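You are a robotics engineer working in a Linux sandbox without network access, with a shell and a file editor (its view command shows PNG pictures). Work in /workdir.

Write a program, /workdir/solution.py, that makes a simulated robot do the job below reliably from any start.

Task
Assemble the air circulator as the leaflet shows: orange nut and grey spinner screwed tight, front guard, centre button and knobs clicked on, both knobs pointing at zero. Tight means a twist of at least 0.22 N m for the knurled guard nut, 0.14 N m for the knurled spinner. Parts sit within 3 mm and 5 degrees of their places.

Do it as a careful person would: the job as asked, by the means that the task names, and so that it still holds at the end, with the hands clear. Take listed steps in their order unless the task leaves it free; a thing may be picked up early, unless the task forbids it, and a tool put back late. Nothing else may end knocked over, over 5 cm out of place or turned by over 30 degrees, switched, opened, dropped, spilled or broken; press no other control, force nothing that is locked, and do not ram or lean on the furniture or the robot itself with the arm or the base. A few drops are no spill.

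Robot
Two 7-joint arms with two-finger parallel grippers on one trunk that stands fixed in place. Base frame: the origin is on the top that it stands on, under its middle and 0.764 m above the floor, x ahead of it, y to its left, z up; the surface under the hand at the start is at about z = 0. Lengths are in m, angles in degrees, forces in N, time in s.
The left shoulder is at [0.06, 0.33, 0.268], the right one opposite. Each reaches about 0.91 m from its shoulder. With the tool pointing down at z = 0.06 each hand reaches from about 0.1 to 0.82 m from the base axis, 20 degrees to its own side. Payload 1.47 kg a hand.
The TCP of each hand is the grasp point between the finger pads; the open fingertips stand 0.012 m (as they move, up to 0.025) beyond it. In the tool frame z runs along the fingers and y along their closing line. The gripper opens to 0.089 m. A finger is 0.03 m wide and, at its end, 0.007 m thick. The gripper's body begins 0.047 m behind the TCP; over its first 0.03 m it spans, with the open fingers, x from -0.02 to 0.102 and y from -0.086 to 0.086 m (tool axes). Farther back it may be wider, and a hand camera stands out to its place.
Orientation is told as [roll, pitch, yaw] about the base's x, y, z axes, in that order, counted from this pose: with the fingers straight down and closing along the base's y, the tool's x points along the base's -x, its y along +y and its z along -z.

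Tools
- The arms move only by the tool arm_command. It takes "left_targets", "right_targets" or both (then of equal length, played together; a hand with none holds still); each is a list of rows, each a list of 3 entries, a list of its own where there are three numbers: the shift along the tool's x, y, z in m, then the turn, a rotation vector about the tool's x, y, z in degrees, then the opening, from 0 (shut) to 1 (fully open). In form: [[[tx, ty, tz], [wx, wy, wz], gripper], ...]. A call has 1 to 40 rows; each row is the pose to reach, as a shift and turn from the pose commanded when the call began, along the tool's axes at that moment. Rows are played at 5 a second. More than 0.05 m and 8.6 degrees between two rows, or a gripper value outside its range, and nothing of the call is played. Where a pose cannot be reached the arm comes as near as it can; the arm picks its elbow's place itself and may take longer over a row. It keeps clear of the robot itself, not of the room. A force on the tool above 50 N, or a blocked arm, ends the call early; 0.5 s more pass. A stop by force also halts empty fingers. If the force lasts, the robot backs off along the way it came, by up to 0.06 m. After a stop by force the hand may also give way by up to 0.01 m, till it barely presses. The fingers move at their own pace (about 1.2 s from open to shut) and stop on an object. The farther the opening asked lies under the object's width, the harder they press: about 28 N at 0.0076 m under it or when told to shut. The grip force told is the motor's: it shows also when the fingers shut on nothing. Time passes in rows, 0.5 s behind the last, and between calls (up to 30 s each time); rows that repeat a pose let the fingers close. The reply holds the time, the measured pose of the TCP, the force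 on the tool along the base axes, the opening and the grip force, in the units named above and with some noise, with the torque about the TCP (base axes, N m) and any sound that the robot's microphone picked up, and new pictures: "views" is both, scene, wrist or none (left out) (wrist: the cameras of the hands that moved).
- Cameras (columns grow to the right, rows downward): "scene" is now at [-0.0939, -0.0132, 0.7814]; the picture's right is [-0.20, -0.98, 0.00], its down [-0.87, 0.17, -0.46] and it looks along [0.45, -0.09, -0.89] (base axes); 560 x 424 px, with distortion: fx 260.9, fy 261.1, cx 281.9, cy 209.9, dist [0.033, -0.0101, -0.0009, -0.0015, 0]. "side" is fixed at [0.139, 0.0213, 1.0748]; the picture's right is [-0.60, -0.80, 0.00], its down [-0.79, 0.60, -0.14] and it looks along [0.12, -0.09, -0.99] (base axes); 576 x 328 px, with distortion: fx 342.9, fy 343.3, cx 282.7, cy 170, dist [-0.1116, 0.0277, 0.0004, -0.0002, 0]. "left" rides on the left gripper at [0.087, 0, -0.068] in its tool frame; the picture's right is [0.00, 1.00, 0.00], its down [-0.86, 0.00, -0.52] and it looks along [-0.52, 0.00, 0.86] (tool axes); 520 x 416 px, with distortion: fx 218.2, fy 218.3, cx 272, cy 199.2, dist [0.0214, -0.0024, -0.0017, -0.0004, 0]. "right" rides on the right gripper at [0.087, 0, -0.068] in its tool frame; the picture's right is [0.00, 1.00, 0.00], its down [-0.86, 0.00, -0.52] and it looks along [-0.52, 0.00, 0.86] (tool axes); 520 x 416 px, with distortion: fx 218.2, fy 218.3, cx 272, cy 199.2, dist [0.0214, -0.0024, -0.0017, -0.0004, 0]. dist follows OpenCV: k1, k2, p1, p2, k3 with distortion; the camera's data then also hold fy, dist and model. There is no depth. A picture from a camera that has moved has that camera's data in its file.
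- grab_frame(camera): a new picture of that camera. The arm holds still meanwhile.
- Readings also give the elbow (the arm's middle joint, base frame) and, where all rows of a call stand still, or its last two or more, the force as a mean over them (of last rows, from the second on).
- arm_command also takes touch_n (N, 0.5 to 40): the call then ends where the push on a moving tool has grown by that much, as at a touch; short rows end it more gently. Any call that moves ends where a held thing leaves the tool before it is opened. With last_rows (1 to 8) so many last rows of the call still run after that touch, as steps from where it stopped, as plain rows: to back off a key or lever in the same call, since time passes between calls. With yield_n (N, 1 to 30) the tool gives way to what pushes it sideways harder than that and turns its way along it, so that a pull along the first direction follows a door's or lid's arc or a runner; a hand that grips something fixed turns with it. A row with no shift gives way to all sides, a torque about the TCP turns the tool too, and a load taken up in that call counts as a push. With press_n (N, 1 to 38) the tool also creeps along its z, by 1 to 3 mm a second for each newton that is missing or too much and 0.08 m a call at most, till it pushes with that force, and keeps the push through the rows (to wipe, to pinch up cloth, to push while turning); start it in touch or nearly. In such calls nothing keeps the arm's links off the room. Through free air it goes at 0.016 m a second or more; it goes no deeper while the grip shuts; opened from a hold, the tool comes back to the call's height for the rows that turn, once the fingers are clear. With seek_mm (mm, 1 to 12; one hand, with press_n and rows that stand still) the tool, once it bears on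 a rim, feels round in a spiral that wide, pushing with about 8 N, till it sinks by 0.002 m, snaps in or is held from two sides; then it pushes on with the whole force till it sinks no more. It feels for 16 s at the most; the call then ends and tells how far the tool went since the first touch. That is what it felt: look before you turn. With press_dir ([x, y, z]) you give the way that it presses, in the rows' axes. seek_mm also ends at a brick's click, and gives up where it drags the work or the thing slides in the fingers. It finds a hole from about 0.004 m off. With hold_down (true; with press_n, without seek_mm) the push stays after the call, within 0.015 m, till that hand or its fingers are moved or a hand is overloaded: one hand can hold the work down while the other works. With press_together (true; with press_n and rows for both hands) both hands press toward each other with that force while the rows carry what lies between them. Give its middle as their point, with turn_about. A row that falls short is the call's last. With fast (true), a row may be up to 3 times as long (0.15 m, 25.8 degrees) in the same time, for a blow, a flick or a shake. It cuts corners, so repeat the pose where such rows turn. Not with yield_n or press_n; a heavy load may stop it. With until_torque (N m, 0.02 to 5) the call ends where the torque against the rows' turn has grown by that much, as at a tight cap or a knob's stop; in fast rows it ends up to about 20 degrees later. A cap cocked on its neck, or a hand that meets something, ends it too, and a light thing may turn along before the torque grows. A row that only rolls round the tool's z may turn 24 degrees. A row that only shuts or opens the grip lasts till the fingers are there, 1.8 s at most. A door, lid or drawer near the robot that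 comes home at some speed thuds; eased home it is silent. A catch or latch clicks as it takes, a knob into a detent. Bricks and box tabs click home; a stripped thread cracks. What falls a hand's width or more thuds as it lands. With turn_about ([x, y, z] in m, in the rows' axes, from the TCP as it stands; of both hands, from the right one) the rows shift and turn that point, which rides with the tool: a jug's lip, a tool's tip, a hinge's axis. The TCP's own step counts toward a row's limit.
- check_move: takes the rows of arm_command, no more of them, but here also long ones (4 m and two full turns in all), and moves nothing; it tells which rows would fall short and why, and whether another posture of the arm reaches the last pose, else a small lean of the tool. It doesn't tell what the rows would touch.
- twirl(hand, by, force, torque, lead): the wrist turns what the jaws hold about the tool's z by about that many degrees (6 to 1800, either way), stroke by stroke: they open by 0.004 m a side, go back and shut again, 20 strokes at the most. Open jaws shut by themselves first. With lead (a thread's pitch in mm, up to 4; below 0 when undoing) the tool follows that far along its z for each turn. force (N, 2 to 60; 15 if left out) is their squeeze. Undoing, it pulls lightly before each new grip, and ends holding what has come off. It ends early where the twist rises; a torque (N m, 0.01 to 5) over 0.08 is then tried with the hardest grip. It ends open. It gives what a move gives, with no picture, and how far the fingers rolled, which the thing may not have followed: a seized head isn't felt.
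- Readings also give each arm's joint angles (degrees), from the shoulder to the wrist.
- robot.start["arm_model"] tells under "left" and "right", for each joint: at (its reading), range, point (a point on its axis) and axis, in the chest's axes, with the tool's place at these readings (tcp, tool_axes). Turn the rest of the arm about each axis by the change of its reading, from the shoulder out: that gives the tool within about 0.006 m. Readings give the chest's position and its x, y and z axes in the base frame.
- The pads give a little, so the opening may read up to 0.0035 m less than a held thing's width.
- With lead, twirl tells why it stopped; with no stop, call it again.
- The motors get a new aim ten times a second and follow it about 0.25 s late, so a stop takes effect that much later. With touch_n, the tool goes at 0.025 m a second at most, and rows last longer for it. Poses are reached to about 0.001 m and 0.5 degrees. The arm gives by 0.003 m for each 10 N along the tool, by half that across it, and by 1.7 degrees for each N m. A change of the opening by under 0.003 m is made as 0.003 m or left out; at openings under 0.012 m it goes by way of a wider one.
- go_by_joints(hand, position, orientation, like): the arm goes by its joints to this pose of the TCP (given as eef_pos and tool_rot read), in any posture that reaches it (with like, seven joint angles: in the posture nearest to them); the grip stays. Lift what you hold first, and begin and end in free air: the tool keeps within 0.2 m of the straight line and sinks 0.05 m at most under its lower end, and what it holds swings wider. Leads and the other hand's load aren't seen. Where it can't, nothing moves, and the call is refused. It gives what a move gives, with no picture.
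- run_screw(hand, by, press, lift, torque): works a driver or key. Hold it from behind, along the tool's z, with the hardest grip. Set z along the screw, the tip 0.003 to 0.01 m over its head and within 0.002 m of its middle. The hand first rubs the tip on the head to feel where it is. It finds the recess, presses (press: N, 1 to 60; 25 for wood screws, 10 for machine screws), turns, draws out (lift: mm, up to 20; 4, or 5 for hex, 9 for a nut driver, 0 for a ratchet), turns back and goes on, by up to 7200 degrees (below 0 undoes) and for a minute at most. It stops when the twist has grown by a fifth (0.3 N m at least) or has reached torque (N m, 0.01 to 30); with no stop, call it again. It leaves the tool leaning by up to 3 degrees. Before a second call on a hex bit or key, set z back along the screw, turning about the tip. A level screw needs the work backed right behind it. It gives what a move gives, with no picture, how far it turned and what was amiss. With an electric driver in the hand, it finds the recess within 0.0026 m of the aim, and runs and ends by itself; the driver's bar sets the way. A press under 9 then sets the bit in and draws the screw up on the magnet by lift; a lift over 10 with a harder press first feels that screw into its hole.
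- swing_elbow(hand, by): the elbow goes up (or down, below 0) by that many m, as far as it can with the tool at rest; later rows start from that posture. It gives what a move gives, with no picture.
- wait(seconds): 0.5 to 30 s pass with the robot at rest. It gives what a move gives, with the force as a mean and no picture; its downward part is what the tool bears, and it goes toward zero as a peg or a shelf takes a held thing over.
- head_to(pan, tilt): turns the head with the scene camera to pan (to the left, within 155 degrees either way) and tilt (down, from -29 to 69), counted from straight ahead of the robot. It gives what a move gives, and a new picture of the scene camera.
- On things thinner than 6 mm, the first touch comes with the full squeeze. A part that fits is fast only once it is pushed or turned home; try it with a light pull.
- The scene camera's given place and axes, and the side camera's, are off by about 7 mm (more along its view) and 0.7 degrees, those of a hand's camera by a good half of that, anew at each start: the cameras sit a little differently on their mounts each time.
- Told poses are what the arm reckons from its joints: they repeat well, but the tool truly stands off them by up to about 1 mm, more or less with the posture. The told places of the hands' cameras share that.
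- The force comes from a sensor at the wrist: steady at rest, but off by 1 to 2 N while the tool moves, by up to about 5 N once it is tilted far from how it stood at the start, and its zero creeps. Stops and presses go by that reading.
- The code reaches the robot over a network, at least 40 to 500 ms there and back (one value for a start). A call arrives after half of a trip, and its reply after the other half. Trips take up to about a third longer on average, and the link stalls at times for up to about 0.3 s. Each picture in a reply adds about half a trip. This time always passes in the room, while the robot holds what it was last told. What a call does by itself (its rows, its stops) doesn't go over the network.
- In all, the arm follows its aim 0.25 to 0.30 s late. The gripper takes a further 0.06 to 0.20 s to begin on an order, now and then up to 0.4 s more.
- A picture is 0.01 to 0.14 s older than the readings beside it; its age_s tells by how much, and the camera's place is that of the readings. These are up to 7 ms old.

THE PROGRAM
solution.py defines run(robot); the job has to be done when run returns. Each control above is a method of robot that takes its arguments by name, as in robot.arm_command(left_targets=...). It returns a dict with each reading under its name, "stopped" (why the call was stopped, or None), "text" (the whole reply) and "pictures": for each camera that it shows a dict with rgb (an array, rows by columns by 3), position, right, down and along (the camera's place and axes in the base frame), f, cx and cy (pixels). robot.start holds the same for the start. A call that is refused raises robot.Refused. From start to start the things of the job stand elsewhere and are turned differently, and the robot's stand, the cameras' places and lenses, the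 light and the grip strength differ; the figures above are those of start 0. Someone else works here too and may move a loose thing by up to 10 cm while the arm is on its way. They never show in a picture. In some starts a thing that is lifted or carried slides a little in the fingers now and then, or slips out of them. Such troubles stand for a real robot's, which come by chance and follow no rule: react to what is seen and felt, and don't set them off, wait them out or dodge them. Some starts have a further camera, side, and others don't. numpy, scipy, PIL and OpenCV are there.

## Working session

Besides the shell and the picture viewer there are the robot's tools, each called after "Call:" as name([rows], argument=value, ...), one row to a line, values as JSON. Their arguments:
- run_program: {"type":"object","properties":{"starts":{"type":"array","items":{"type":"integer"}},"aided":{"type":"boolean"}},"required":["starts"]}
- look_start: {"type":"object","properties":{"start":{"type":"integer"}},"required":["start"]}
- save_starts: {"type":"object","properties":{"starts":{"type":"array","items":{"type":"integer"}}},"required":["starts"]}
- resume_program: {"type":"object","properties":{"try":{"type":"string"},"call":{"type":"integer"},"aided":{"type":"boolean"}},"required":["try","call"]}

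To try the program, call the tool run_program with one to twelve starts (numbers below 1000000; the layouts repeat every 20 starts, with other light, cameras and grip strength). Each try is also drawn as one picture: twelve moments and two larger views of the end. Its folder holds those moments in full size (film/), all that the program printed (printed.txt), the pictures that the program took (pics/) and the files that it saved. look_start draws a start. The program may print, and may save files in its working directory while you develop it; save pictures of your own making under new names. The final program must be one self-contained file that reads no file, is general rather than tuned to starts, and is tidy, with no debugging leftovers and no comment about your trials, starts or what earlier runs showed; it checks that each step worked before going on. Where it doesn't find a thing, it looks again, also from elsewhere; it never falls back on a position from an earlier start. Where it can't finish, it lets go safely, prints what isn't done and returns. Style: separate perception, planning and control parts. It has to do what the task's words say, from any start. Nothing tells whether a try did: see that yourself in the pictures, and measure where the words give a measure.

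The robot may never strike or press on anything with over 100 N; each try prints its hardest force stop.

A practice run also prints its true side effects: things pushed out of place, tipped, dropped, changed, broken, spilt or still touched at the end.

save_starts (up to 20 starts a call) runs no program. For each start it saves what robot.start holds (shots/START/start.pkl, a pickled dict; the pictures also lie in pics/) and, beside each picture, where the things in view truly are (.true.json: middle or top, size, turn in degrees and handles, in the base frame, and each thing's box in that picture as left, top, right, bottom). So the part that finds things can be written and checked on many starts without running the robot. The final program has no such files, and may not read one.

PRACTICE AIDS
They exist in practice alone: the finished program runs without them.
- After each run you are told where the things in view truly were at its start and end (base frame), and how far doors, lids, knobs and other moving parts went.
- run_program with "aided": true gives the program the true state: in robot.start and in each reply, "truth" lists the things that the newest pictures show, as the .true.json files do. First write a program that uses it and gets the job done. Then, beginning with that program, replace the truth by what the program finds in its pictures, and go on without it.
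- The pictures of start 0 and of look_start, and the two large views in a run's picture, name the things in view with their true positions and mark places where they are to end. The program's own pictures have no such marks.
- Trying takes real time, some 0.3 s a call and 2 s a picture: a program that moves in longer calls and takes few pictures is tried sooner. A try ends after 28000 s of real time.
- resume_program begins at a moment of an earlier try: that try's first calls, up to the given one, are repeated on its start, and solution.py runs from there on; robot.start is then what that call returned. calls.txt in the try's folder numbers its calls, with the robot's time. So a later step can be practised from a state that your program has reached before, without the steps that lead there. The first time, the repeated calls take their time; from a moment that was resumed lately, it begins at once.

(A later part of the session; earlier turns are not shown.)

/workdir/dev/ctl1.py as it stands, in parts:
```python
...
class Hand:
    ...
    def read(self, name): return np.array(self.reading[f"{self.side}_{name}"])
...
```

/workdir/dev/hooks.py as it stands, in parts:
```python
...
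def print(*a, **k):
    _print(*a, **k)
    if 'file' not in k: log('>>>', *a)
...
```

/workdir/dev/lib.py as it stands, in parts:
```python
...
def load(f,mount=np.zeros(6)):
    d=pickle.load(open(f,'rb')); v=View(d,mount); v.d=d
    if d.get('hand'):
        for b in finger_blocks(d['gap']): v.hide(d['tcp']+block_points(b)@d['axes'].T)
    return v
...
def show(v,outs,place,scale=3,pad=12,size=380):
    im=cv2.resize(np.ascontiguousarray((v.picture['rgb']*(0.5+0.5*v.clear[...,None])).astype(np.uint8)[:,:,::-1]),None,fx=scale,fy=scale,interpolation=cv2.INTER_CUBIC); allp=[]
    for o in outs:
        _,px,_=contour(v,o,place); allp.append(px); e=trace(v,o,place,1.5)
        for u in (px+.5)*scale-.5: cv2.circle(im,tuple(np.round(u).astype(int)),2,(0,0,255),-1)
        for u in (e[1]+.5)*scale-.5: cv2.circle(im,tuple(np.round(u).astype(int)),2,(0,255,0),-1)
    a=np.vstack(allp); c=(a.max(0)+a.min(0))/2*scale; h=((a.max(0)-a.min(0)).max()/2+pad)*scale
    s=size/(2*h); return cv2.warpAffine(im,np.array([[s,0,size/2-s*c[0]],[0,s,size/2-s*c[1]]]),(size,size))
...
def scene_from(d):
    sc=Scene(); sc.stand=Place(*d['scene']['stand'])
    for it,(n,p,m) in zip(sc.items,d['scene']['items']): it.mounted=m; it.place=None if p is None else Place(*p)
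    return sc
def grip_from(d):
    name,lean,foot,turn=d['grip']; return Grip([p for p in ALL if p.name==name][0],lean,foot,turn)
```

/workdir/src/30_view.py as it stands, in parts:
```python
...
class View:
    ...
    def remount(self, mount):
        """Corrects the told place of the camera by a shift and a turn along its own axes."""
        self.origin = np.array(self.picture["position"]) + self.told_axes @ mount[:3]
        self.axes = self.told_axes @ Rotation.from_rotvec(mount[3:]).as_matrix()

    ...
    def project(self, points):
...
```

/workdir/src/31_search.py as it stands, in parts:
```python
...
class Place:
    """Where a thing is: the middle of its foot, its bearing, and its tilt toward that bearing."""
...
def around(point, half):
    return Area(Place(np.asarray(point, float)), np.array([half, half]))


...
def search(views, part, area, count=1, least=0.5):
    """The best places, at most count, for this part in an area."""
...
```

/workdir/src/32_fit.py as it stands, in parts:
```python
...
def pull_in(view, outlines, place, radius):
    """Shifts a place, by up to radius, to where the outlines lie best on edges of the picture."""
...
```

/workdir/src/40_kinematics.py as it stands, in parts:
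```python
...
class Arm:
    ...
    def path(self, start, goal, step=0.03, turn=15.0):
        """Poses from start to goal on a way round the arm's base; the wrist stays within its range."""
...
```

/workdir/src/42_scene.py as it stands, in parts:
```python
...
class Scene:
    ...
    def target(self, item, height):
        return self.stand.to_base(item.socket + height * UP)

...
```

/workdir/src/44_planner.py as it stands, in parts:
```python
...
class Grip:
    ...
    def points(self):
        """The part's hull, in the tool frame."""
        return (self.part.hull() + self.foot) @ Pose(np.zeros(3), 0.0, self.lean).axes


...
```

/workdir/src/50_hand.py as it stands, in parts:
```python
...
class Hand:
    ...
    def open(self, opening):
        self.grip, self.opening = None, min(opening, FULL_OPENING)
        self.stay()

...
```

```bash
cd /workdir && cat src/30_view.py src/31_search.py src/32_fit.py
```

```text
# ---------------------------------------------------------------------------------------------
# Perception
# ---------------------------------------------------------------------------------------------

def ramp(values, low, high):
    return np.clip((values - low) / (high - low), 0.0, 1.0)


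class View:
    """A picture with its camera; colours are taken relative to the wood of the kit's board."""

    def __init__(self, picture, mount=np.zeros(6), wood=None):
        self.picture = picture
        self.rgb = picture["rgb"].astype(np.float32) + 1.0
        self.told_axes = Rotation.from_matrix(
            np.array([picture["right"], picture["down"], picture["along"]]).T).as_matrix()
        self.remount(mount)
        self.wood = self.wood_colour(wood)
        self.clear = np.ones(self.rgb.shape[:2], np.float32)
        self.maps = {}

    def remount(self, mount):
        """Corrects the told place of the camera by a shift and a turn along its own axes."""
        self.origin = np.array(self.picture["position"]) + self.told_axes @ mount[:3]
        self.axes = self.told_axes @ Rotation.from_rotvec(mount[3:]).as_matrix()

    def wood_colour(self, known):
        pixels = cv2.blur(self.rgb, (3, 3))[::3, ::3].reshape(-1, 3)
        tint = np.log(pixels[:, [0, 2]] / pixels[:, [1]])
        woody = (np.abs(tint - (0.22, -0.45)) < (0.2, 0.22)).all(1) & (pixels[:, 1] > 40)
        if woody.mean() < 0.02:
            return np.array([130.0, 105.0, 70.0], np.float32) if known is None else known
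        for _ in range(2):
            woody = (np.abs(tint - np.median(tint[woody], 0)) < 0.07).all(1) & (pixels[:, 1] > 40)
        return np.median(pixels[woody], 0)

    def hide(self, points):
        """Marks what lies behind the convex body with these corners as unseen."""
        corners = cv2.convexHull(self.project(points).round().astype(np.int32))
        cv2.fillConvexPoly(self.clear, corners, 0.0)
        cv2.polylines(self.clear, [corners], True, 0.0, 7)

    def project(self, points):
        local = (points - self.origin) @ self.axes
        depth = np.maximum(local[..., 2], 1e-3)
        x, y = np.clip(local[..., 0] / depth, -2, 2), np.clip(local[..., 1] / depth, -2, 2)
        k1, k2, p1, p2, k3 = self.picture["dist"]
        r2 = x * x + y * y
        scale = 1 + r2 * (k1 + r2 * (k2 + r2 * k3))
        column = x * scale + 2 * p1 * x * y + p2 * (r2 + 2 * x * x)
        row = y * scale + p1 * (r2 + 2 * y * y) + 2 * p2 * x * y
        return np.stack([self.picture["f"] * column + self.picture["cx"],
                         self.picture["fy"] * row + self.picture["cy"]], -1)

    def pixel_size(self, point):
        return float((point - self.origin) @ self.axes[:, 2]) / self.picture["f"]

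    def map(self, name):
        """A colour class (0 to 1), or a contrast that is linear in the colours."""
        if not self.maps:
            red, green, blue = np.moveaxis(cv2.GaussianBlur(self.rgb, (0, 0), 0.6) / self.wood, 2, 0)
            u, v, light = np.log(red / green) + 0.22, np.log(blue / green) - 0.33, np.log(green)
            grey = ramp(np.hypot(u, v), 0.24, 0.14)
            self.maps = {
                "wood": ramp(np.hypot(u - 0.22, v + 0.33), 0.24, 0.14),
                "teal": ramp(u, -0.15, -0.3) * ramp(v, 0.3, 0.18),
                "blue": ramp(v, 0.12, 0.25) * ramp(u, 0.1, 0.0),
                "orange": ramp(u + 0.3 * v, 0.2, 0.3) * ramp(v, -0.03, -0.12),
                "white": grey * ramp(light, -0.05, 0.2),
                "dark": grey * ramp(light, 0.15, -0.1),
                "red": red, "light": green, "pale": blue, "cool": blue - red, "warm": 1.5 * red - green,
            }
        return self.maps[name]

    def sample(self, image, pixels, outside=0.0):
        return ndimage.map_coordinates(image, [pixels[..., 1], pixels[..., 0]], order=1, cval=outside)


@dataclass(frozen=True)
class Place:
    """Where a thing is: the middle of its foot, its bearing, and its tilt toward that bearing."""
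    position: np.ndarray
    yaw: float = 0.0
    tilt: float = 0.0
    quality: float = 0.0    # how well it was seen, 0 to 1

    @cached_property
    def axes(self):
        return Rotation.from_euler("yz", [self.tilt, self.yaw], degrees=True).as_matrix()

    def to_base(self, points):
        return self.position + points @ self.axes.T

    def to_local(self, points):
        return (points - self.position) @ self.axes

    def moved(self, change):
        """Shifted along its own axes, then turned and tilted."""
        return Place(self.to_base(change[:3]), self.yaw + change[3], self.tilt + change[4])


@dataclass(frozen=True)
class Area:
    """A level rectangle."""
    place: Place
    half: np.ndarray

    def grown(self, margin):
        return replace(self, half=self.half + margin)

    def grid(self, cell):
        x, y = (np.arange(-half, half + cell / 2, cell) for half in self.half)
        return self.place.to_base(np.stack(np.meshgrid(x, y, [0.0], indexing="ij"), -1)[:, :, 0])

    def inset(self, points):
        """How far inside the border the points lie."""
        return np.min(self.half - np.abs(self.place.to_local(points)[..., :2]), -1)


def around(point, half):
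    return Area(Place(np.asarray(point, float)), np.array([half, half]))


def find_board(views):
    """The kit's board, as the largest patch of its wood on the table; its x points away from the robot."""
    cell = 0.004
    grid = Area(Place(np.array([0.42, 0.0, BOARD_TOP])), np.array([0.40, 0.85])).grid(cell)
    wood = np.max([view.sample(view.map("wood") * view.clear, view.project(grid)) for view in views], 0)
    patches, count = ndimage.label(ndimage.binary_opening(wood > 0.5, iterations=2))
    if count == 0:
        return None
    largest = patches == np.argmax(np.bincount(patches[patches > 0]))
    middle, size, yaw = cv2.minAreaRect(grid[largest][:, :2].astype(np.float32))
    if size[0] > size[1]:
        size, yaw = size[::-1], yaw + 90.0
    if min(size) < 0.2:
        return None
    return Area(Place(at_height(middle, BOARD_TOP), wrap(2 * yaw) / 2), np.array(size) / 2)


def likeness(view, bands, grid, cell):
    """How well the colours round each point of the grid match a part standing there (0 to 1)."""
    score = np.ones(grid.shape[:2])
    for band in bands:
        pixels = view.project(grid + band.z * UP)
        ticks = np.arange(-int(band.radii[1] / cell) - 1, int(band.radii[1] / cell) + 2) * cell
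        radius = np.hypot(*np.meshgrid(ticks, ticks))
        ring = ramp(band.radii[1] - radius, -cell / 2, cell / 2) * ramp(radius - band.radii[0], -cell, 0.0)
        ring = (ring / ring.sum()).astype(np.float32)
        seen, colour = (cv2.filter2D(view.sample(image, pixels), -1, ring, borderType=cv2.BORDER_CONSTANT)
                        for image in (view.clear, view.map(band.colour) * view.clear))
        score *= ramp(colour / np.maximum(seen, 0.1), *band.shares) * ramp(seen, 0.3, 0.7)
    return score ** (1.0 / len(bands))


def search(views, part, area, count=1, least=0.5):
    """The best places, at most count, for this part in an area."""
    cell = 0.002
    grid = area.grown(max(band.radii[1] for band in part.bands)).grid(cell)
    score = np.max([likeness(view, part.bands, grid, cell) for view in views], 0) * (area.inset(grid) >= 0)
    places = []
    while len(places) < count and score.max() >= least:
        peak = np.unravel_index(score.argmax(), score.shape)
        near = np.linalg.norm(grid - grid[peak], axis=2) < 1.8 * part.radius
        top = near & (score > 0.97 * score[peak])
        places.append(Place(grid[top].mean(0), quality=float(score[peak])))
        score[near] = 0.0
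    return places


def stand_bearing(views, position):
    """The stand's yaw: the one that lays its foot on teal."""
    deck = np.array([(x, y, STAND_DECK) for x in np.linspace(STAND_BACK + 0.008, -0.05, 8)
                     for y in np.linspace(0.008 - STAND_SIDE, STAND_SIDE - 0.008, 10)])
    yaws = np.arange(-180.0, 180.0, 1.5)
    points = np.array([Place(position, yaw).to_base(deck) for yaw in yaws])
    score = sum(view.sample(view.map("teal"), view.project(points)).mean(1) for view in views)
    return float(yaws[ndimage.gaussian_filter1d(score, 3.0, mode="wrap").argmax()])


def pointer_bearing(view, position):
    """The bearing of the dark line on a knob's top, or None where none shows."""
    top = position + KNOB.height * UP
    face = around(top, 0.012).grid(0.0002)
    light = view.sample(view.map("light"), view.project(face))
    radius = np.linalg.norm(face - top, axis=2)
    darkness = (1.0 - light / np.median(light[radius < 0.009])) * (radius < 0.0112)
    inner = darkness * (radius < 0.008)
    if inner.max() < 0.2:
        return None
    blobs, _ = ndimage.label(darkness > 0.45 * inner.max())
    line = blobs == blobs.flat[inner.argmax()]
    points, weights = (face[line] - top)[:, :2], darkness[line] - 0.4 * inner.max()
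    outward = bearing(np.average(points, 0, weights))
    along = bearing(np.linalg.eigh(np.cov(points.T, aweights=weights))[1][:, 1])
    return outward + wrap(2 * (along - outward)) / 2


def contour(view, outline, place, count=60):
    """Points of the thing that lie on this outline in the picture, and their outward normals."""
    pixels = view.project(place.to_base(outline.points))
    hull = cv2.convexHull(pixels.astype(np.float32), returnPoints=False)[:, 0]
    loop = np.append(hull, hull[0])
    run = np.append(0.0, np.cumsum(np.linalg.norm(np.diff(pixels[loop], axis=0), axis=1)))
    count = int(np.clip(run[-1] / 2.5, 12, 2 * count))
    stops = np.linspace(0.0, run[-1], count, endpoint=False)
    points = np.stack([np.interp(stops, run, axis) for axis in outline.points[loop].T], 1)
    pixels = view.project(place.to_base(points))
    along = np.roll(pixels, -1, 0) - np.roll(pixels, 1, 0)
    normals = along[:, ::-1] * (1, -1) / np.maximum(np.linalg.norm(along, axis=1, keepdims=True), 1e-9)
    return points, pixels, normals * np.sign(np.sum(normals * (pixels - pixels.mean(0))))


def trace(view, outline, place, reach):
    """Finds the edge near each point of an outline: the points, pixels, normals and the count looked at."""
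    points, pixels, normals = contour(view, outline, place)
    offsets = np.arange(-reach - 2.0, reach + 2.01, 0.25)
    lines = pixels[:, None] + offsets[:, None] * normals[:, None]
    seen = view.sample(view.clear, lines).min(1) > 0.99
    if outline.cover is not None:
        cover = cv2.convexHull(view.project(place.to_base(outline.cover)).astype(np.float32))
        seen &= [cv2.pointPolygonTest(cover, pixel.tolist(), True) < -3.0 for pixel in pixels]
    profiles = outline.sense * view.sample(view.map(outline.channel), lines)
    fall = -4.0 * ndimage.gaussian_filter1d(profiles, 2.0, axis=1, order=1, mode="nearest")
    peaks = (fall > np.roll(fall, 1, 1)) & (fall >= np.roll(fall, -1, 1)) & (np.abs(offsets) <= reach)
    merit = np.where(peaks, fall, 0.0) * (1.0 - 0.5 * (offsets / reach) ** 2).clip(0.0)
    best = merit.argmax(1).clip(1, len(offsets) - 2)
    before, peak, after = (fall[np.arange(len(best)), best + k] for k in (-1, 0, 1))
    shift = offsets[best] + 0.125 * (before - after) / np.minimum(before - 2 * peak + after, -1e-9)
    found = seen & (merit.max(1) > 0.0) & (peak > outline.contrast)
    return points[found], (pixels + shift[:, None] * normals)[found], normals[found], int(seen.sum())


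def misses(view, place, edges):
    points, pixels, normals, _ = edges
    return np.sum(normals * (view.project(place.to_base(points)) - pixels), 1)


def pull_in(view, outlines, place, radius):
    """Shifts a place, by up to radius, to where the outlines lie best on edges of the picture."""
    step = max(view.pixel_size(place.position), radius / 70)
    ticks = np.arange(-radius, radius + step / 2, step)
    shifts = np.stack(np.meshgrid(ticks, ticks, [0.0]), -1).reshape(-1, 3)
    score = np.zeros(len(shifts))
    for outline in outlines:
        points, _, normals = contour(view, outline, place, 24)
        pixels = view.project(place.to_base(points) + shifts[:, None])
        image = view.map(outline.channel)
        fall = outline.sense * (view.sample(image, pixels - 1.2 * normals) - view.sample(image, pixels + 1.2 * normals))
        score += np.mean(np.tanh(fall / (6 * outline.contrast)) * view.sample(view.clear, pixels), 1)
    return replace(place, position=place.position + shifts[score.argmax()])


def fit(views, outlines, place, level=0.02, height=1e-5, yaw=1e-3, tilt=1e-3, mount=None):
    """Refines a place to the edges in these views; level to tilt say how far it may be off.

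    With a mount, the camera's place on the hand is refined too, and that array is changed.
    """
    free = np.hstack([level * np.ones(2), height, yaw, tilt, [] if mount is None else [0.004] * 3 + [0.007] * 3])
    state = np.zeros(len(free))

    def apply(state):
        if mount is not None:
            mount[:] = state[5:] * free[5:]
            for view in views:
                view.remount(mount)
        return place.moved(state[:5] * free[:5])

    def errors(state):
        moved = apply(state)
        return np.concatenate([misses(view, moved, edges) for view, edges in traced] + [0.5 * state])

    if mount is not None:
        state[5:] = mount / free[5:]
    for reach in (3.0, 2.0, 1.5) if mount is None else (9.0, 6.0, 3.0, 2.0, 1.5):
        moved = apply(state)
        traced = [(view, trace(view, outline, moved, reach)) for view in views for outline in outlines]
        state = least_squares(errors, state, loss="cauchy", f_scale=0.3 * reach, max_nfev=12).x
    tolerance = max(0.8, 0.0006 / views[0].pixel_size(place.position))
    hits = np.sum(np.abs(errors(state)[:-len(state)]) < tolerance)
    looked = sum(edges[3] for _, edges in traced)
    return replace(apply(state), quality=float(hits / max(looked, 20)))


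def recognise(view, part, area, count=1, height=1e-5):
    """Places in an area where both the colours and the outlines of this part show."""
    found = []
    for guess in search([view], part, area, count + 2, least=0.65):
        if part is STAND:
            guess = replace(guess, yaw=stand_bearing([view], guess.position))
        place = fit([view], part.outlines, pull_in(view, part.outlines, guess, 0.008),
                    height=height, yaw=3.0 if part is STAND else 1e-3)
        if place.quality > 0.5:
            found.append(replace(place, quality=place.quality * guess.quality))
    return sorted(found, key=lambda place: -place.quality)[:count]
```

```bash
cd /workdir && cat src/10_geometry.py src/15_gripper.py src/42_scene.py src/44_planner.py; cat dev/lib.py dev/v.py
```

```text
"""Assembles the air circulator: knobs, rear guard, nut, rotor, spinner, front guard, button.

The file has five parts: the kit's dimensions, perception, planning, control and the job itself.
Lengths are in metres, angles in degrees, forces in newtons; places are in the robot's base frame.
"""
from contextlib import suppress
from dataclasses import dataclass, replace
from functools import cached_property
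from itertools import chain

import cv2
import numpy as np
from scipy import ndimage
from scipy.optimize import least_squares
from scipy.spatial.transform import Rotation

UP = np.array([0.0, 0.0, 1.0])
FINGERS_DOWN = np.diag([-1.0, 1.0, -1.0])   # the tool's axes at roll = pitch = yaw = 0


def wrap(angle):
    return (angle + 180.0) % 360.0 - 180.0


def unit(angle):
    """The level unit vector with this bearing."""
    return np.array([np.cos(np.radians(angle)), np.sin(np.radians(angle)), 0.0])


def bearing(vector):
    return float(np.degrees(np.arctan2(vector[1], vector[0])))


def level_distance(a, b):
    return float(np.hypot(a[0] - b[0], a[1] - b[1]))


def at_height(point, z):
    return np.array([point[0], point[1], z], float)


def about_z(angle):
    return Rotation.from_euler("z", angle, degrees=True).as_matrix()


@dataclass(frozen=True)
class Pose:
    """A tool pose with a level closing line.

    heading is the bearing of the camera's side of the tool; lean tips the wrist toward that side.
    """
    position: np.ndarray
    heading: float
    lean: float = 0.0

    @cached_property
    def axes(self):
        tipped = Rotation.from_euler("y", -self.lean, degrees=True).as_matrix()
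        return about_z(self.heading + 180.0) @ FINGERS_DOWN @ tipped

    def shifted(self, shift):
        return replace(self, position=self.position + shift)

    def at(self, z):
        return replace(self, position=at_height(self.position, z))

    def backed(self, distance):
        return self.shifted(-distance * self.axes[:, 2])


# The gripper, in the tool frame.

FULL_OPENING = 0.089


def fingertip(opening):
    """How far the fingertips stand beyond the TCP; they swing on an arc as they shut."""
    return 0.055 * np.sqrt(1.0 - ((opening / 2 - 0.009) / 0.055) ** 2) - 0.030


# Blocks that enclose it, each as two end faces (z, x from, x to, y from, y to): the palm, the body,
# the box on its back, the camera and the camera's rod.
BODY_BLOCKS = [((-0.047, -0.022, 0.022, -0.046, 0.046), (-0.075, -0.036, 0.036, -0.050, 0.050)),
               ((-0.075, -0.032, 0.032, -0.052, 0.052), (-0.200, -0.040, 0.040, -0.052, 0.052)),
               ((-0.082, -0.059, -0.030, -0.018, 0.018), (-0.122, -0.059, -0.030, -0.018, 0.018)),
               ((-0.060, 0.076, 0.102, -0.015, 0.015), (-0.105, 0.076, 0.114, -0.015, 0.015)),
               ((-0.090, 0.070, 0.090, -0.007, 0.007), (-0.130, 0.035, 0.055, -0.007, 0.007))]


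def finger_blocks(opening):
    """The blocks of the palm and the fingers, which are those that the hand's camera sees."""
    inner, tip = opening / 2, fingertip(opening)
    blocks = BODY_BLOCKS[:1]
    for side in (-1, 1):
        faces = [(z, -half, half, side * inner, side * (inner + thick)) for z, half, thick in
                 ((tip, 0.015, 0.007), (tip - 0.030, 0.016, 0.013), (tip - 0.050, 0.017, 0.040),
                  (-0.076, 0.017, 0.043))]
        blocks += zip(faces, faces[1:])
    return blocks


def block_points(block, spacing=1.0):
    """Points on the skin of a block."""
    def steps(start, end):
        return np.linspace(start, end, int(abs(np.subtract(end, start)).max() / spacing) + 2)

    points = []
    for layer, (z, x0, x1, y0, y1) in enumerate(steps(*block)):
        points += [(x, y, z) for x in steps(x0, x1) for y in steps(y0, y1)
                   if layer == 0 or x in (x0, x1) or y in (y0, y1)]
    return np.array(points)


@dataclass(frozen=True)
class Solid:
    """An upright obstacle: a rectangle widened by a radius, between two heights; it may be a tube."""
    area: Area
    radius: float
    bottom: float
    top: float
    bore: float = -1.0

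    def level_gap(self, points):
        outside = np.maximum(np.abs(self.area.place.to_local(points)[..., :2]) - self.area.half, 0.0)
        return np.sqrt(outside[..., 0] ** 2 + outside[..., 1] ** 2) - self.radius

    def distance(self, points):
        gap = self.level_gap(points)
        level = np.maximum(np.maximum(gap, self.bore - self.radius - gap), 0.0)
        upright = np.maximum(np.maximum(points[..., 2] - self.top, self.bottom - points[..., 2]), 0.0)
        return np.sqrt(level ** 2 + upright ** 2)


def cylinders(part, foot):
    return [Solid(around(foot, 0.0), radius, foot[2] + bottom, foot[2] + top, *bore)
            for radius, bottom, top, *bore in part.body]


def block(place, xs, ys, top):
    middle = Place(place.to_base(np.array([np.mean(xs), np.mean(ys), 0.0])), place.yaw)
    return Solid(Area(middle, np.abs([xs[1] - xs[0], ys[1] - ys[0]]) / 2), 0.0, -1.0, place.position[2] + top)


@dataclass(eq=False)
class Item:
    """One piece of the kit: where it goes in the stand's frame, and where it lies until then."""
    part: Part
    socket: np.ndarray
    place: Place = None
    mounted: bool = False


class Scene:
    """What is known of the workplace."""

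    def __init__(self):
        self.board = None
        self.stand = None
        self.held = None    # the item that was grasped last
        self.items = [Item(KNOB, pin) for pin in PINS] + [
            Item(part, np.zeros(3)) for part in (REAR_GUARD, NUT, ROTOR, SPINNER, FRONT_GUARD, BUTTON)]

    def loose(self):
        return [item for item in self.items if not item.mounted]

    def target(self, item, height):
        return self.stand.to_base(item.socket + height * UP)

    @property
    def deck(self):
        middle = np.array([(STAND_BACK + STAND_FRONT) / 2, 0.0, STAND_DECK])
        return Area(Place(self.stand.to_base(middle), self.stand.yaw), np.array([STAND_FRONT - middle[0], STAND_SIDE]))

    def ground(self, point):
        """The height of the surface under a point."""
        return max([0.0] + [area.place.position[2] for area in (self.board, self.deck) if area.inset(point) > 0.0])

    def solids(self, without=None, ahead=False):
        """The obstacles; with ahead, also the parts that will be on the stand before this item's turn."""
        solids = cylinders(STAND, self.stand.position) + [
            block(self.stand, (STAND_BACK, STAND_FRONT), (-STAND_SIDE, STAND_SIDE), STAND_DECK),
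            block(self.stand, (-0.022, 0.022), (-0.058, 0.058), 0.080)]
        for item in self.items:
            if item is without:
                ahead = False
                continue
            if item.mounted or ahead:
                solids += cylinders(item.part, self.target(item, item.part.seat))
            if not item.mounted and item.place is not None:
                solids += cylinders(item.part, item.place.position)
        return solids + self.surroundings()

    def surroundings(self):
        """Room left for what stands round the board: the leaflet behind it, tools at its ends."""
        place, (depth, length) = self.board.place, self.board.half
        behind = [block(place, (depth + gap, 1.0), (-1.5, 1.5), top)
                  for gap, top in ((0.01, 0.07), (0.05, 0.16), (0.10, 0.27))]
        beside = [block(place, (-depth, 1.0), (side * (length + gap), side * 1.5), top)
                  for gap, top in ((0.02, 0.07), (0.15, 0.24)) for side in (-1, 1)]
        return behind + beside

    def stand_outlines(self):
        """The edges that show of the stand and of what is on it, in the stand's frame."""
        plate_edge, boss_edge = STAND.outlines
        cover = STAND.hull()
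        outlines = [replace(plate_edge, cover=cover[cover[:, 2] > STAND_DECK]), boss_edge]
        for item in self.items:
            if item.mounted:
                part = item.part
                if part is REAR_GUARD:
                    outlines = [boss_edge]
                elif part is not KNOB:
                    outlines = [edge for edge in outlines if edge.points[:, 0].max() > part.radius]
                outlines += [edge.shifted(item.socket + part.seat * UP) for edge in part.outlines if not edge.hole]
        return outlines

    @property
    def guarded(self):
        """Whether the rear guard is on, which hides the stand's foot."""
        return any(item.mounted and item.part is REAR_GUARD for item in self.items)


@dataclass(frozen=True)
class Grip:
    """How an upright part sits in the hand; foot runs from the TCP to its foot, x along the heading."""
    part: Part
    lean: float
    foot: np.ndarray
    turn: float = 0.0    # the part's yaw, counted from the heading

    @classmethod
    def nominal(cls, part, lean, side):
        fingers = Pose(np.zeros(3), 0.0, lean).axes @ [0.005 * np.sign(lean), 0.0, fingertip(part.width)]
        height = part.tips + 0.010 * abs(np.sin(np.radians(lean)))
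        return cls(part, lean, fingers + [0.0, side * part.rim_grip, -height])

    def taken(self, pose, place):
        """The grip that comes about with the hand in this pose; the jaws centre the part between them."""
        along, _, height = about_z(-pose.heading) @ (place.position - pose.position)
        return replace(self, lean=pose.lean, foot=np.array([along, self.foot[1], height]),
                       turn=wrap(place.yaw - pose.heading))

    def pose(self, foot, heading):
        return Pose(foot - about_z(heading) @ self.foot, heading, self.lean)

    def place(self, pose):
        return Place(pose.position + about_z(pose.heading) @ self.foot, pose.heading + self.turn)

    def points(self):
        """The part's hull, in the tool frame."""
        return (self.part.hull() + self.foot) @ Pose(np.zeros(3), 0.0, self.lean).axes


@dataclass(frozen=True)
class Plan:
    arm: Arm
    grip: Grip
    pick_heading: float
    put_heading: float
    cost: float


def hand_points(opening, grip=None):
    points = [block_points(faces, 0.016) for faces in finger_blocks(opening) + BODY_BLOCKS[1:]]
    return np.vstack(points + ([] if grip is None else [grip.points()]))


def clearance(poses, points, solids, shifts=np.zeros((1, 1, 3)), enough=0.025):
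    """For each pose, and over these shifts of it, the least distance from tool points to solids."""
    cloud = np.array([pose.position + points @ pose.axes.T for pose in poses])[:, None] + shifts[:, :, None]
    cloud = cloud.reshape(len(poses), -1, 3)
    room = np.full(len(poses), enough)
    middle = cloud.mean((0, 1))
    spread = np.linalg.norm((cloud - middle)[..., :2], axis=2).max()
    heights = cloud[..., 2].min(0)
    for solid in solids:
        if solid.level_gap(middle) < spread + enough:
            room = np.minimum(room, solid.distance(cloud[:, heights < solid.top + enough]).min(1, initial=enough))
    return room


class Planner:
    """Chooses the hand, the grip and the headings with which a part is taken and put."""

    HEADINGS = np.arange(0.0, 360.0, 10.0)
    LEANS = (0.0, 7.0, -7.0, 13.0, -13.0, 19.0, -19.0, 26.0, -26.0)
    APPROACH = np.array([0.0, 0.025, 0.06, 0.10])

    def __init__(self, arms, scene):
        self.arms, self.scene = arms, scene

    def reachable(self, arm, poses):
        other = next(other for other in self.arms if other is not arm)
        cameras = [pose.position + 0.1 * pose.axes[:, 0] for pose in poses]
        apart = [other.radius(pose.position) > 0.25 and other.radius(camera) > 0.19 and arm.radius(camera) > 0.14
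                 for pose, camera in zip(poses, cameras)]
        return arm.solve(poses)[1] & apart

    def costs(self, arm, poses, opening, solids, along_tool):
        """What speaks against each pose and the way to it; infinite where it cannot be used."""
        ways = np.array([-pose.axes[:, 2] if along_tool else UP for pose in poses])
        above = [pose.shifted(self.APPROACH[-1] * way) for pose, way in zip(poses, ways)]
        usable = np.flatnonzero(self.reachable(arm, poses + above).reshape(2, -1).all(0))
        costs = np.full(len(poses), np.inf)
        if len(usable):
            points = hand_points(opening)
            lowest = poses[0].position[2] + (points @ poses[0].axes[2]).min()
            room = clearance([poses[k] for k in usable], points, [solid for solid in solids if solid.top > lowest],
                             ways[usable, None] * self.APPROACH[:, None])
            roll = np.array([arm.roll(poses[k]) for k in usable])
            stretch = max(arm.radius(poses[0].position) - 0.5, 0.0)
            cost = 3.0 * ramp(room, 0.02, 0.0) ** 2 + 0.2 * (roll / 90.0) ** 2 + 8.0 * stretch
            costs[usable] = np.where(room > 0.003, cost, np.inf)
        return costs

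    def transfer(self, item, start, goal, turn, solids, goal_solids, leans):
        """The best way to bring a part from start to goal; turn fixes how far it has to turn."""
        part, best = item.part, None
        for lean in leans:
            burden = 0.0 if lean == 0 else 0.6 + abs(lean) / 15.0
            if best is not None and best.cost <= burden:
                break
            for arm in self.arms:
                for side in (1.0, -1.0) if part.rim_grip else (0.0,):
                    grip = Grip.nominal(part, lean, side)
                    put_headings = self.HEADINGS + (turn or 0.0)
                    picks = self.costs(arm, [grip.pose(start, h) for h in self.HEADINGS], part.opening, solids, True)
                    if np.isinf(picks).all():
                        continue
                    puts = self.costs(arm, [grip.pose(goal, h) for h in put_headings],
                                      part.width + 0.016, goal_solids, False)
                    pick, put = (picks.argmin(), puts.argmin()) if turn is None else [(picks + puts).argmin()] * 2
                    cost = burden + picks[pick] + puts[put]
                    if cost < (np.inf if best is None else best.cost):
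                        best = Plan(arm, grip, self.HEADINGS[pick], put_headings[put], cost)
        return best

    def mounting(self, item, place=None):
        """The plan that takes an item from its place to the stand as it will be by its turn, or None."""
        place, part = place or item.place, item.part
        solids = self.scene.solids(item, ahead=True)
        turn = wrap(self.scene.stand.yaw - place.yaw) if part is KNOB else None
        return self.transfer(item, place.position, self.scene.target(item, part.seat), turn, solids, solids,
                             self.LEANS[:1] if part.lead else self.LEANS)

    def free_spots(self, item, near):
        """Spots on the board with room for the part and the fingers, the handiest first."""
        part, scene = item.part, self.scene
        spots = scene.board.grown(-part.radius - 0.02).grid(0.01).reshape(-1, 3)
        room = np.min([solid.level_gap(spots) for solid in scene.solids(item, ahead=True)], 0) - part.radius
        from_bases = np.min([np.linalg.norm((spots - arm.base)[:, :2], axis=1) for arm in self.arms], 0)
        from_shaft = np.linalg.norm(spots - scene.stand.position, axis=1)
        cost = (np.linalg.norm(spots - at_height(near, BOARD_TOP), axis=1) + 0.4 * ramp(room, 0.04, 0.0)
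                + 1.0 * ramp(from_bases, 0.25, 0.19) + 0.5 * ramp(from_shaft, 0.18, 0.12))
        chosen = []
        for index in np.argsort(cost):
            if room[index] > 0.008 and all(level_distance(spots[index], spot) > 0.035 for spot in chosen):
                chosen.append(spots[index])
                if len(chosen) == 5:
                    break
        return chosen

    def relocation(self, item):
        """A plan and a spot to put an awkwardly lying item where it can be mounted from, or None."""
        solids, options = self.scene.solids(item), []
        for spot in self.free_spots(item, item.place.position):
            plan = self.transfer(item, item.place.position, spot, None, solids, solids, self.LEANS)
            if plan is None:
                continue
            onward = self.mounting(item, Place(spot, item.place.yaw + plan.put_heading - plan.pick_heading))
            options.append((10.0 if onward is None else onward.cost, plan, spot))
            if options[-1][0] < 1.2:
                break
        return min(options, key=lambda option: option[0], default=None)

    def setting_down(self, arm, grip, item):
        """A free spot on the board for a held item, and the hand's heading there."""
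        solids, options = self.scene.solids(item), []
        for spot in self.free_spots(item, item.place.position) + self.free_spots(item, arm.base + 0.3 * unit(0.0)):
            costs = self.costs(arm, [grip.pose(spot, h) for h in self.HEADINGS], item.part.width + 0.016, solids, False)
            options.append((costs.min(), spot, self.HEADINGS[costs.argmin()]))
            if costs.min() < 1.0:
                break
        return min(options, key=lambda option: option[0])[1:]

    def push(self, arm, item, heading):
        """A pose, near this heading, in which the shut fingertips bear on the middle of an item's top."""
        top, solids = self.scene.target(item, item.part.rests + item.part.click_top), self.scene.solids(item)
        for lean in self.LEANS:
            lowest_edge = np.array([0.013 * np.sign(lean), 0.0, fingertip(0.0)])
            poses = [Pose(top, heading + turn, lean) for turn in self.HEADINGS]
            poses = [pose.shifted(-pose.axes @ lowest_edge) for pose in poses]
            costs = self.costs(arm, poses, 0.0, solids, False) + np.abs(wrap(self.HEADINGS)) / 60.0
            if np.isfinite(costs.min()):
                return poses[costs.argmin()]
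        return None

    def transit_height(self, poses, points, solids):
        """The lowest height of the TCP at which it passes through these poses clear of everything."""
        for z in np.arange(min(poses[0].position[2], poses[-1].position[2]), 0.42, 0.015):
            if clearance([pose.at(z) for pose in poses], points, solids).min() > 0.024:
                return z
        return 0.42

    def viewpoint(self, arm, point, roll):
        """A pose over this point, or as near to it as the arm gets upright."""
        azimuth = arm.azimuth(point)
        shifts = sorted(np.arange(-0.3, 0.31, 0.02), key=abs)
        poses = [Pose(point + shift * unit(azimuth), azimuth + roll) for shift in shifts]
        fine = self.reachable(arm, poses) & [0.22 < arm.radius(pose.position) < 0.58 for pose in poses]
        return poses[fine.argmax()]
import pickle,glob,sys,time,json,os
for _f in sorted(glob.glob('/workdir/src/*.py')): exec(compile(open(_f).read(),_f,'exec'))
sys.path.insert(0,'/workdir/dev'); from crop import grid as tile
np.set_printoptions(precision=2,suppress=True,linewidth=200)
def load(f,mount=np.zeros(6)):
    d=pickle.load(open(f,'rb')); v=View(d,mount); v.d=d
    if d.get('hand'):
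        for b in finger_blocks(d['gap']): v.hide(d['tcp']+block_points(b)@d['axes'].T)
    return v
KEY={'stand':'motor','knob':'knob','rear guard':'rear fan','guard nut':'nut','rotor':'rotor','spinner':'spinner','front guard':'front fan','centre button':'button'}
def truths(v,part):
    out=[]
    for t in v.d['truth']:
        if KEY[part.name] in t['name']:
            y=t['yaw']+90; c=np.array(t['centre'])
            if part.name=='stand': c=c+0.038*unit(y)
            if part.name=='rotor': c=c+about_z(y)@[0.0031,0.0037,0]
            out.append(Place(at_height(c,t['foot_top_z'][0]),y))
    return sorted(out,key=lambda p:np.linalg.norm(p.position-v.d['tcp']))
def show(v,outs,place,scale=3,pad=12,size=380):
    im=cv2.resize(np.ascontiguousarray((v.picture['rgb']*(0.5+0.5*v.clear[...,None])).astype(np.uint8)[:,:,::-1]),None,fx=scale,fy=scale,interpolation=cv2.INTER_CUBIC); allp=[]
    for o in outs:
        _,px,_=contour(v,o,place); allp.append(px); e=trace(v,o,place,1.5)
        for u in (px+.5)*scale-.5: cv2.circle(im,tuple(np.round(u).astype(int)),2,(0,0,255),-1)
        for u in (e[1]+.5)*scale-.5: cv2.circle(im,tuple(np.round(u).astype(int)),2,(0,255,0),-1)
    a=np.vstack(allp); c=(a.max(0)+a.min(0))/2*scale; h=((a.max(0)-a.min(0)).max()/2+pad)*scale
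    s=size/(2*h); return cv2.warpAffine(im,np.array([[s,0,size/2-s*c[0]],[0,s,size/2-s*c[1]]]),(size,size))
ALL=(STAND,KNOB,REAR_GUARD,NUT,ROTOR,SPINNER,FRONT_GUARD,BUTTON)
def scene_from(d):
    sc=Scene(); sc.stand=Place(*d['scene']['stand'])
    for it,(n,p,m) in zip(sc.items,d['scene']['items']): it.mounted=m; it.place=None if p is None else Place(*p)
    return sc
def grip_from(d):
    name,lean,foot,turn=d['grip']; return Grip([p for p in ALL if p.name==name][0],lean,foot,turn)
exec(open('dev/lib.py').read())
# usage: v.py rundir pattern... : tiles of the saved looks
d=sys.argv[1]; ims=[]
for pat in sys.argv[2:]:
    for f in sorted(glob.glob(f'{d}/{pat}*.pkl')):
        im=np.ascontiguousarray(pickle.load(open(f,'rb'))['rgb'][:,:,::-1]); cv2.putText(im,os.path.basename(f)[:-4],(3,14),0,0.5,(0,255,255),1); ims.append(im)
tile(ims,min(3,len(ims)),'v/a.png')
```

```bash
cd /workdir && cat > dev/v2.py <<'E'
exec(open('dev/lib.py').read())
# usage: v2.py start:prefix ... : crops round the held part
ims=[]
for a in sys.argv[1:]:
    s,p=a.split(':'); f=sorted(glob.glob(f'runs/*_start{s}/{p}*.pkl'))[-1]
    v=load(f); v.remount(v.d['mount']); g=grip_from(v.d)
    pts=v.project(v.d['tcp']+g.points()@v.d['axes'].T); pts=np.clip(pts,0,[520,416])
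    c=(pts.max(0)+pts.min(0))/2; h=(pts.max(0)-pts.min(0)).max()/2+22; size=330; k=size/(2*h)
    im=cv2.warpAffine(np.ascontiguousarray(v.picture['rgb'][:,:,::-1]),np.array([[k,0,size/2-k*c[0]],[0,k,size/2-k*c[1]]]),(size,size),flags=cv2.INTER_CUBIC)
    cv2.putText(im,s+' '+os.path.basename(f)[:-4],(3,14),0,0.45,(0,255,255),1); ims.append(im)
tile(ims,min(4,len(ims)),'v/a.png')
E
ls runs/034_start75 | grep -E "knob_(grasp|mount)|front_|centre_" | tr '\n' ' '; python dev/v2.py 75:030 75:032 73:050 73:052 74:052 74:054 22:054 22:056 22:062 22:064 22:081 22:083 22:088 22:090
```

```text
017_knob_grasp.pkl 023_knob_grasp.pkl 025_knob_mount.pkl 030_knob_grasp.pkl 032_knob_mount.pkl 074_front_inspect_stand.pkl 075_front_locate.pkl 076_front_locate.pkl 077_front_grasp.pkl 078_front_lift.pkl 079_front_mount.pkl 080_front_inspect_stand.pkl 081_centre_inspect_stand.pkl 082_centre_locate.pkl 083_centre_locate.pkl 084_centre_grasp.pkl 085_centre_lift.pkl 086_centre_inspect_stand.pkl 087_centre_inspect_stand.pkl 
```

View /workdir/v/a.png

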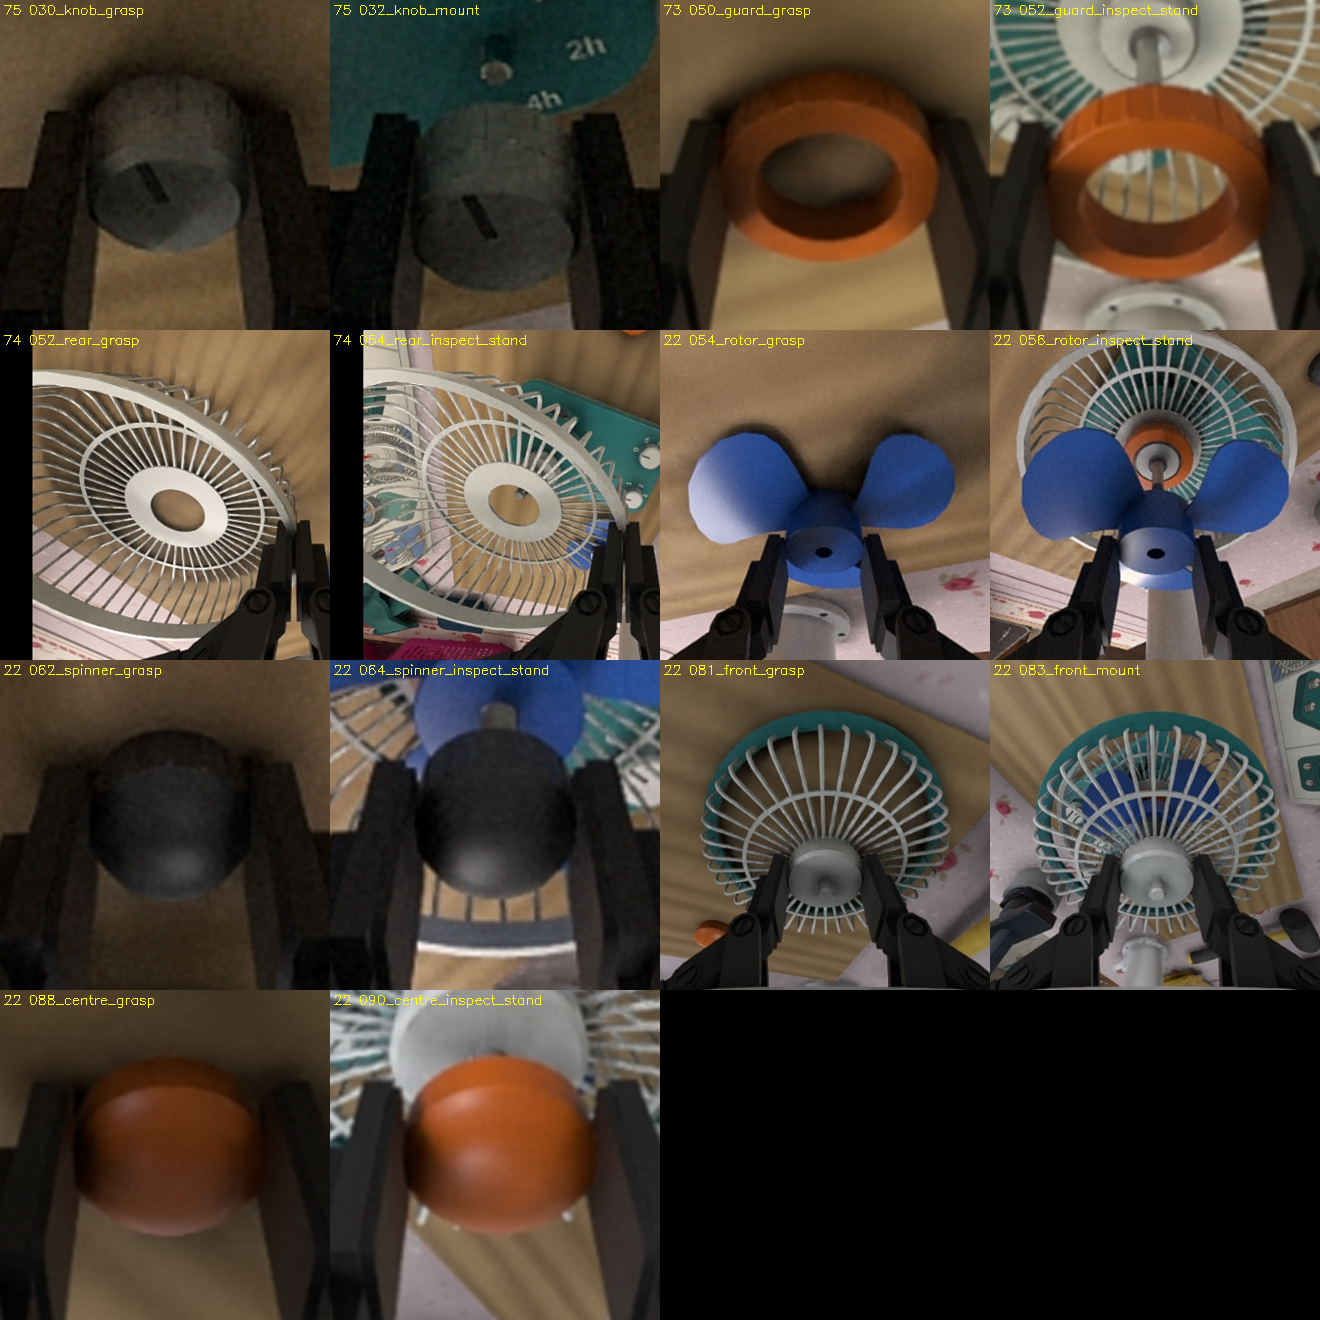

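```bash
cd /workdir && cat > dev/t_seat.py <<'E'
exec(open('dev/lib.py').read())
ims=[]
for f in sorted(glob.glob('runs/03[0-9]_*/*_shows_seated.pkl')+glob.glob('runs/04[0-9]_*/*_shows_seated.pkl')):
    v=load(f); v.remount(v.d['mount']); sc=scene_from(v.d)
    part=ROTOR if 'rotor' in f else REAR_GUARD
    item=[i for i in sc.items if i.part is part][0]
    seat=Place(sc.target(item,part.seat)); outs=[o for o in part.outlines if not o.hole]
    p=fit([v],outs,pull_in(v,outs,seat,0.003))
    s=search([v],part,around(seat.position,0.004),least=0.0)
    print(f[5:],'q %.2f'%p.quality,'like %.2f'%s[0].quality,(s[0].position-seat.position)*1e3, 'z %.3f'%v.d['tcp'][2])
    if part is ROTOR: ims.append(show(v,part.outlines,p,pad=40,size=300))
tile(ims,5,'v/a.png')
E
python dev/t_seat.py; grep -n -A6 "rotor is not on" runs/034_start63/log.txt | cut -c1-160 | head -3;  grep -n "found\|locate " runs/034_start63/log.txt | tail -4
```

```text
034_start22/042_rear_shows_seated.pkl q 0.93 like 0.00 [nan nan nan] z 0.198
034_start22/057_rotor_shows_seated.pkl q 0.56 like 0.87 [-0.18 -1.27 -0.  ] z 0.206
034_start60/055_rear_shows_seated.pkl q 0.62 like 0.00 [nan nan nan] z 0.198
034_start63/035_rear_shows_seated.pkl q 0.65 like 0.00 [nan nan nan] z 0.198
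034_start63/050_rotor_shows_seated.pkl q 0.36 like 0.93 [-0.57 -1.   -0.  ] z 0.204
034_start64/048_rear_shows_seated.pkl q 0.85 like 0.00 [nan nan nan] z 0.198
034_start64/063_rotor_shows_seated.pkl q 0.56 like 0.89 [ 0.   -0.36 -0.  ] z 0.205
034_start67/040_rear_shows_seated.pkl q 0.94 like 0.00 [nan nan nan] z 0.198
034_start67/055_rotor_shows_seated.pkl q 0.55 like 0.87 [ 0.4 -0.6 -0. ] z 0.204
034_start69/045_rear_shows_seated.pkl q 0.79 like 0.00 [nan nan nan] z 0.197
034_start69/060_rotor_shows_seated.pkl q 0.55 like 0.91 [-0.5  -1.17 -0.  ] z 0.204
034_start71/045_rear_shows_seated.pkl q 0.68 like 0.00 [nan nan nan] z 0.197
034_start71/060_rotor_shows_seated.pkl q 0.72 like 0.92 [ 0.  -0.4 -0. ] z 0.203
034_start73/045_rear_shows_seated.pkl q 0.88 like 0.00 [nan nan nan] z 0.200
034_start74/055_rear_shows_seated.pkl q 0.89 like 0.00 [nan nan nan] z 0.201
034_start74/070_rotor_shows_seated.pkl q 0.60 like 0.92 [-0.77 -0.92 -0.  ] z 0.202
034_start75/045_rear_shows_seated.pkl q 0.92 like 0.00 [nan nan nan] z 0.201
034_start75/065_rotor_shows_seated.pkl q 0.62 like 0.90 [0.25 0.25 0.  ] z 0.202
034_start76/055_rear_shows_seated.pkl q 0.91 like 0.00 [nan nan nan] z 0.198
034_start76/070_rotor_shows_seated.pkl q 0.63 like 0.92 [ 0.  0. -0.] z 0.202
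034_start78/040_rear_shows_seated.pkl q 0.67 like 0.00 [nan nan nan] z 0.200
034_start78/055_rotor_shows_seated.pkl q 0.54 like 0.87 [ 0.18 -1.27 -0.  ] z 0.206
333:>>> Trying again: the rotor is not on its place.
334- 602.6 l rotor:recover.look_at_stand.travel go_by_  [0.4472 0.1314 0.2492] h-27.3 l0.2 F[-0.3  0.3  0.6] Mz-0.01 g0.0558 q3 1
335-       look 051_rotor_inspect_stand.pkl 
460:        found [0.4464 0.1311 0.118 ] yaw -0.9 q0.50 err [-2.5  1.3  0. ] -29.9 tilt 0
468:        locate [0.4461 0.131  0.118 ] yaw -0.9 q0.53 err [-2.8  1.3  0. ] -29.9 tilt 0
477:        found [0.4464 0.1314 0.118 ] yaw -0.9 q0.53 err [-2.5  1.7  0. ] -29.9 tilt 0
485:        locate [0.4464 0.1309 0.118 ] yaw -0.9 q0.56 err [-2.5  1.2  0. ] -29.9 tilt 0/workdir/src/31_search.py:90: RuntimeWarning: Mean of empty slice.
  places.append(Place(grid[top].mean(0), quality=float(score[peak])))
numpy/_core/_methods.py:136: RuntimeWarning: invalid value encountered in divide
  ret = um.true_divide(
```

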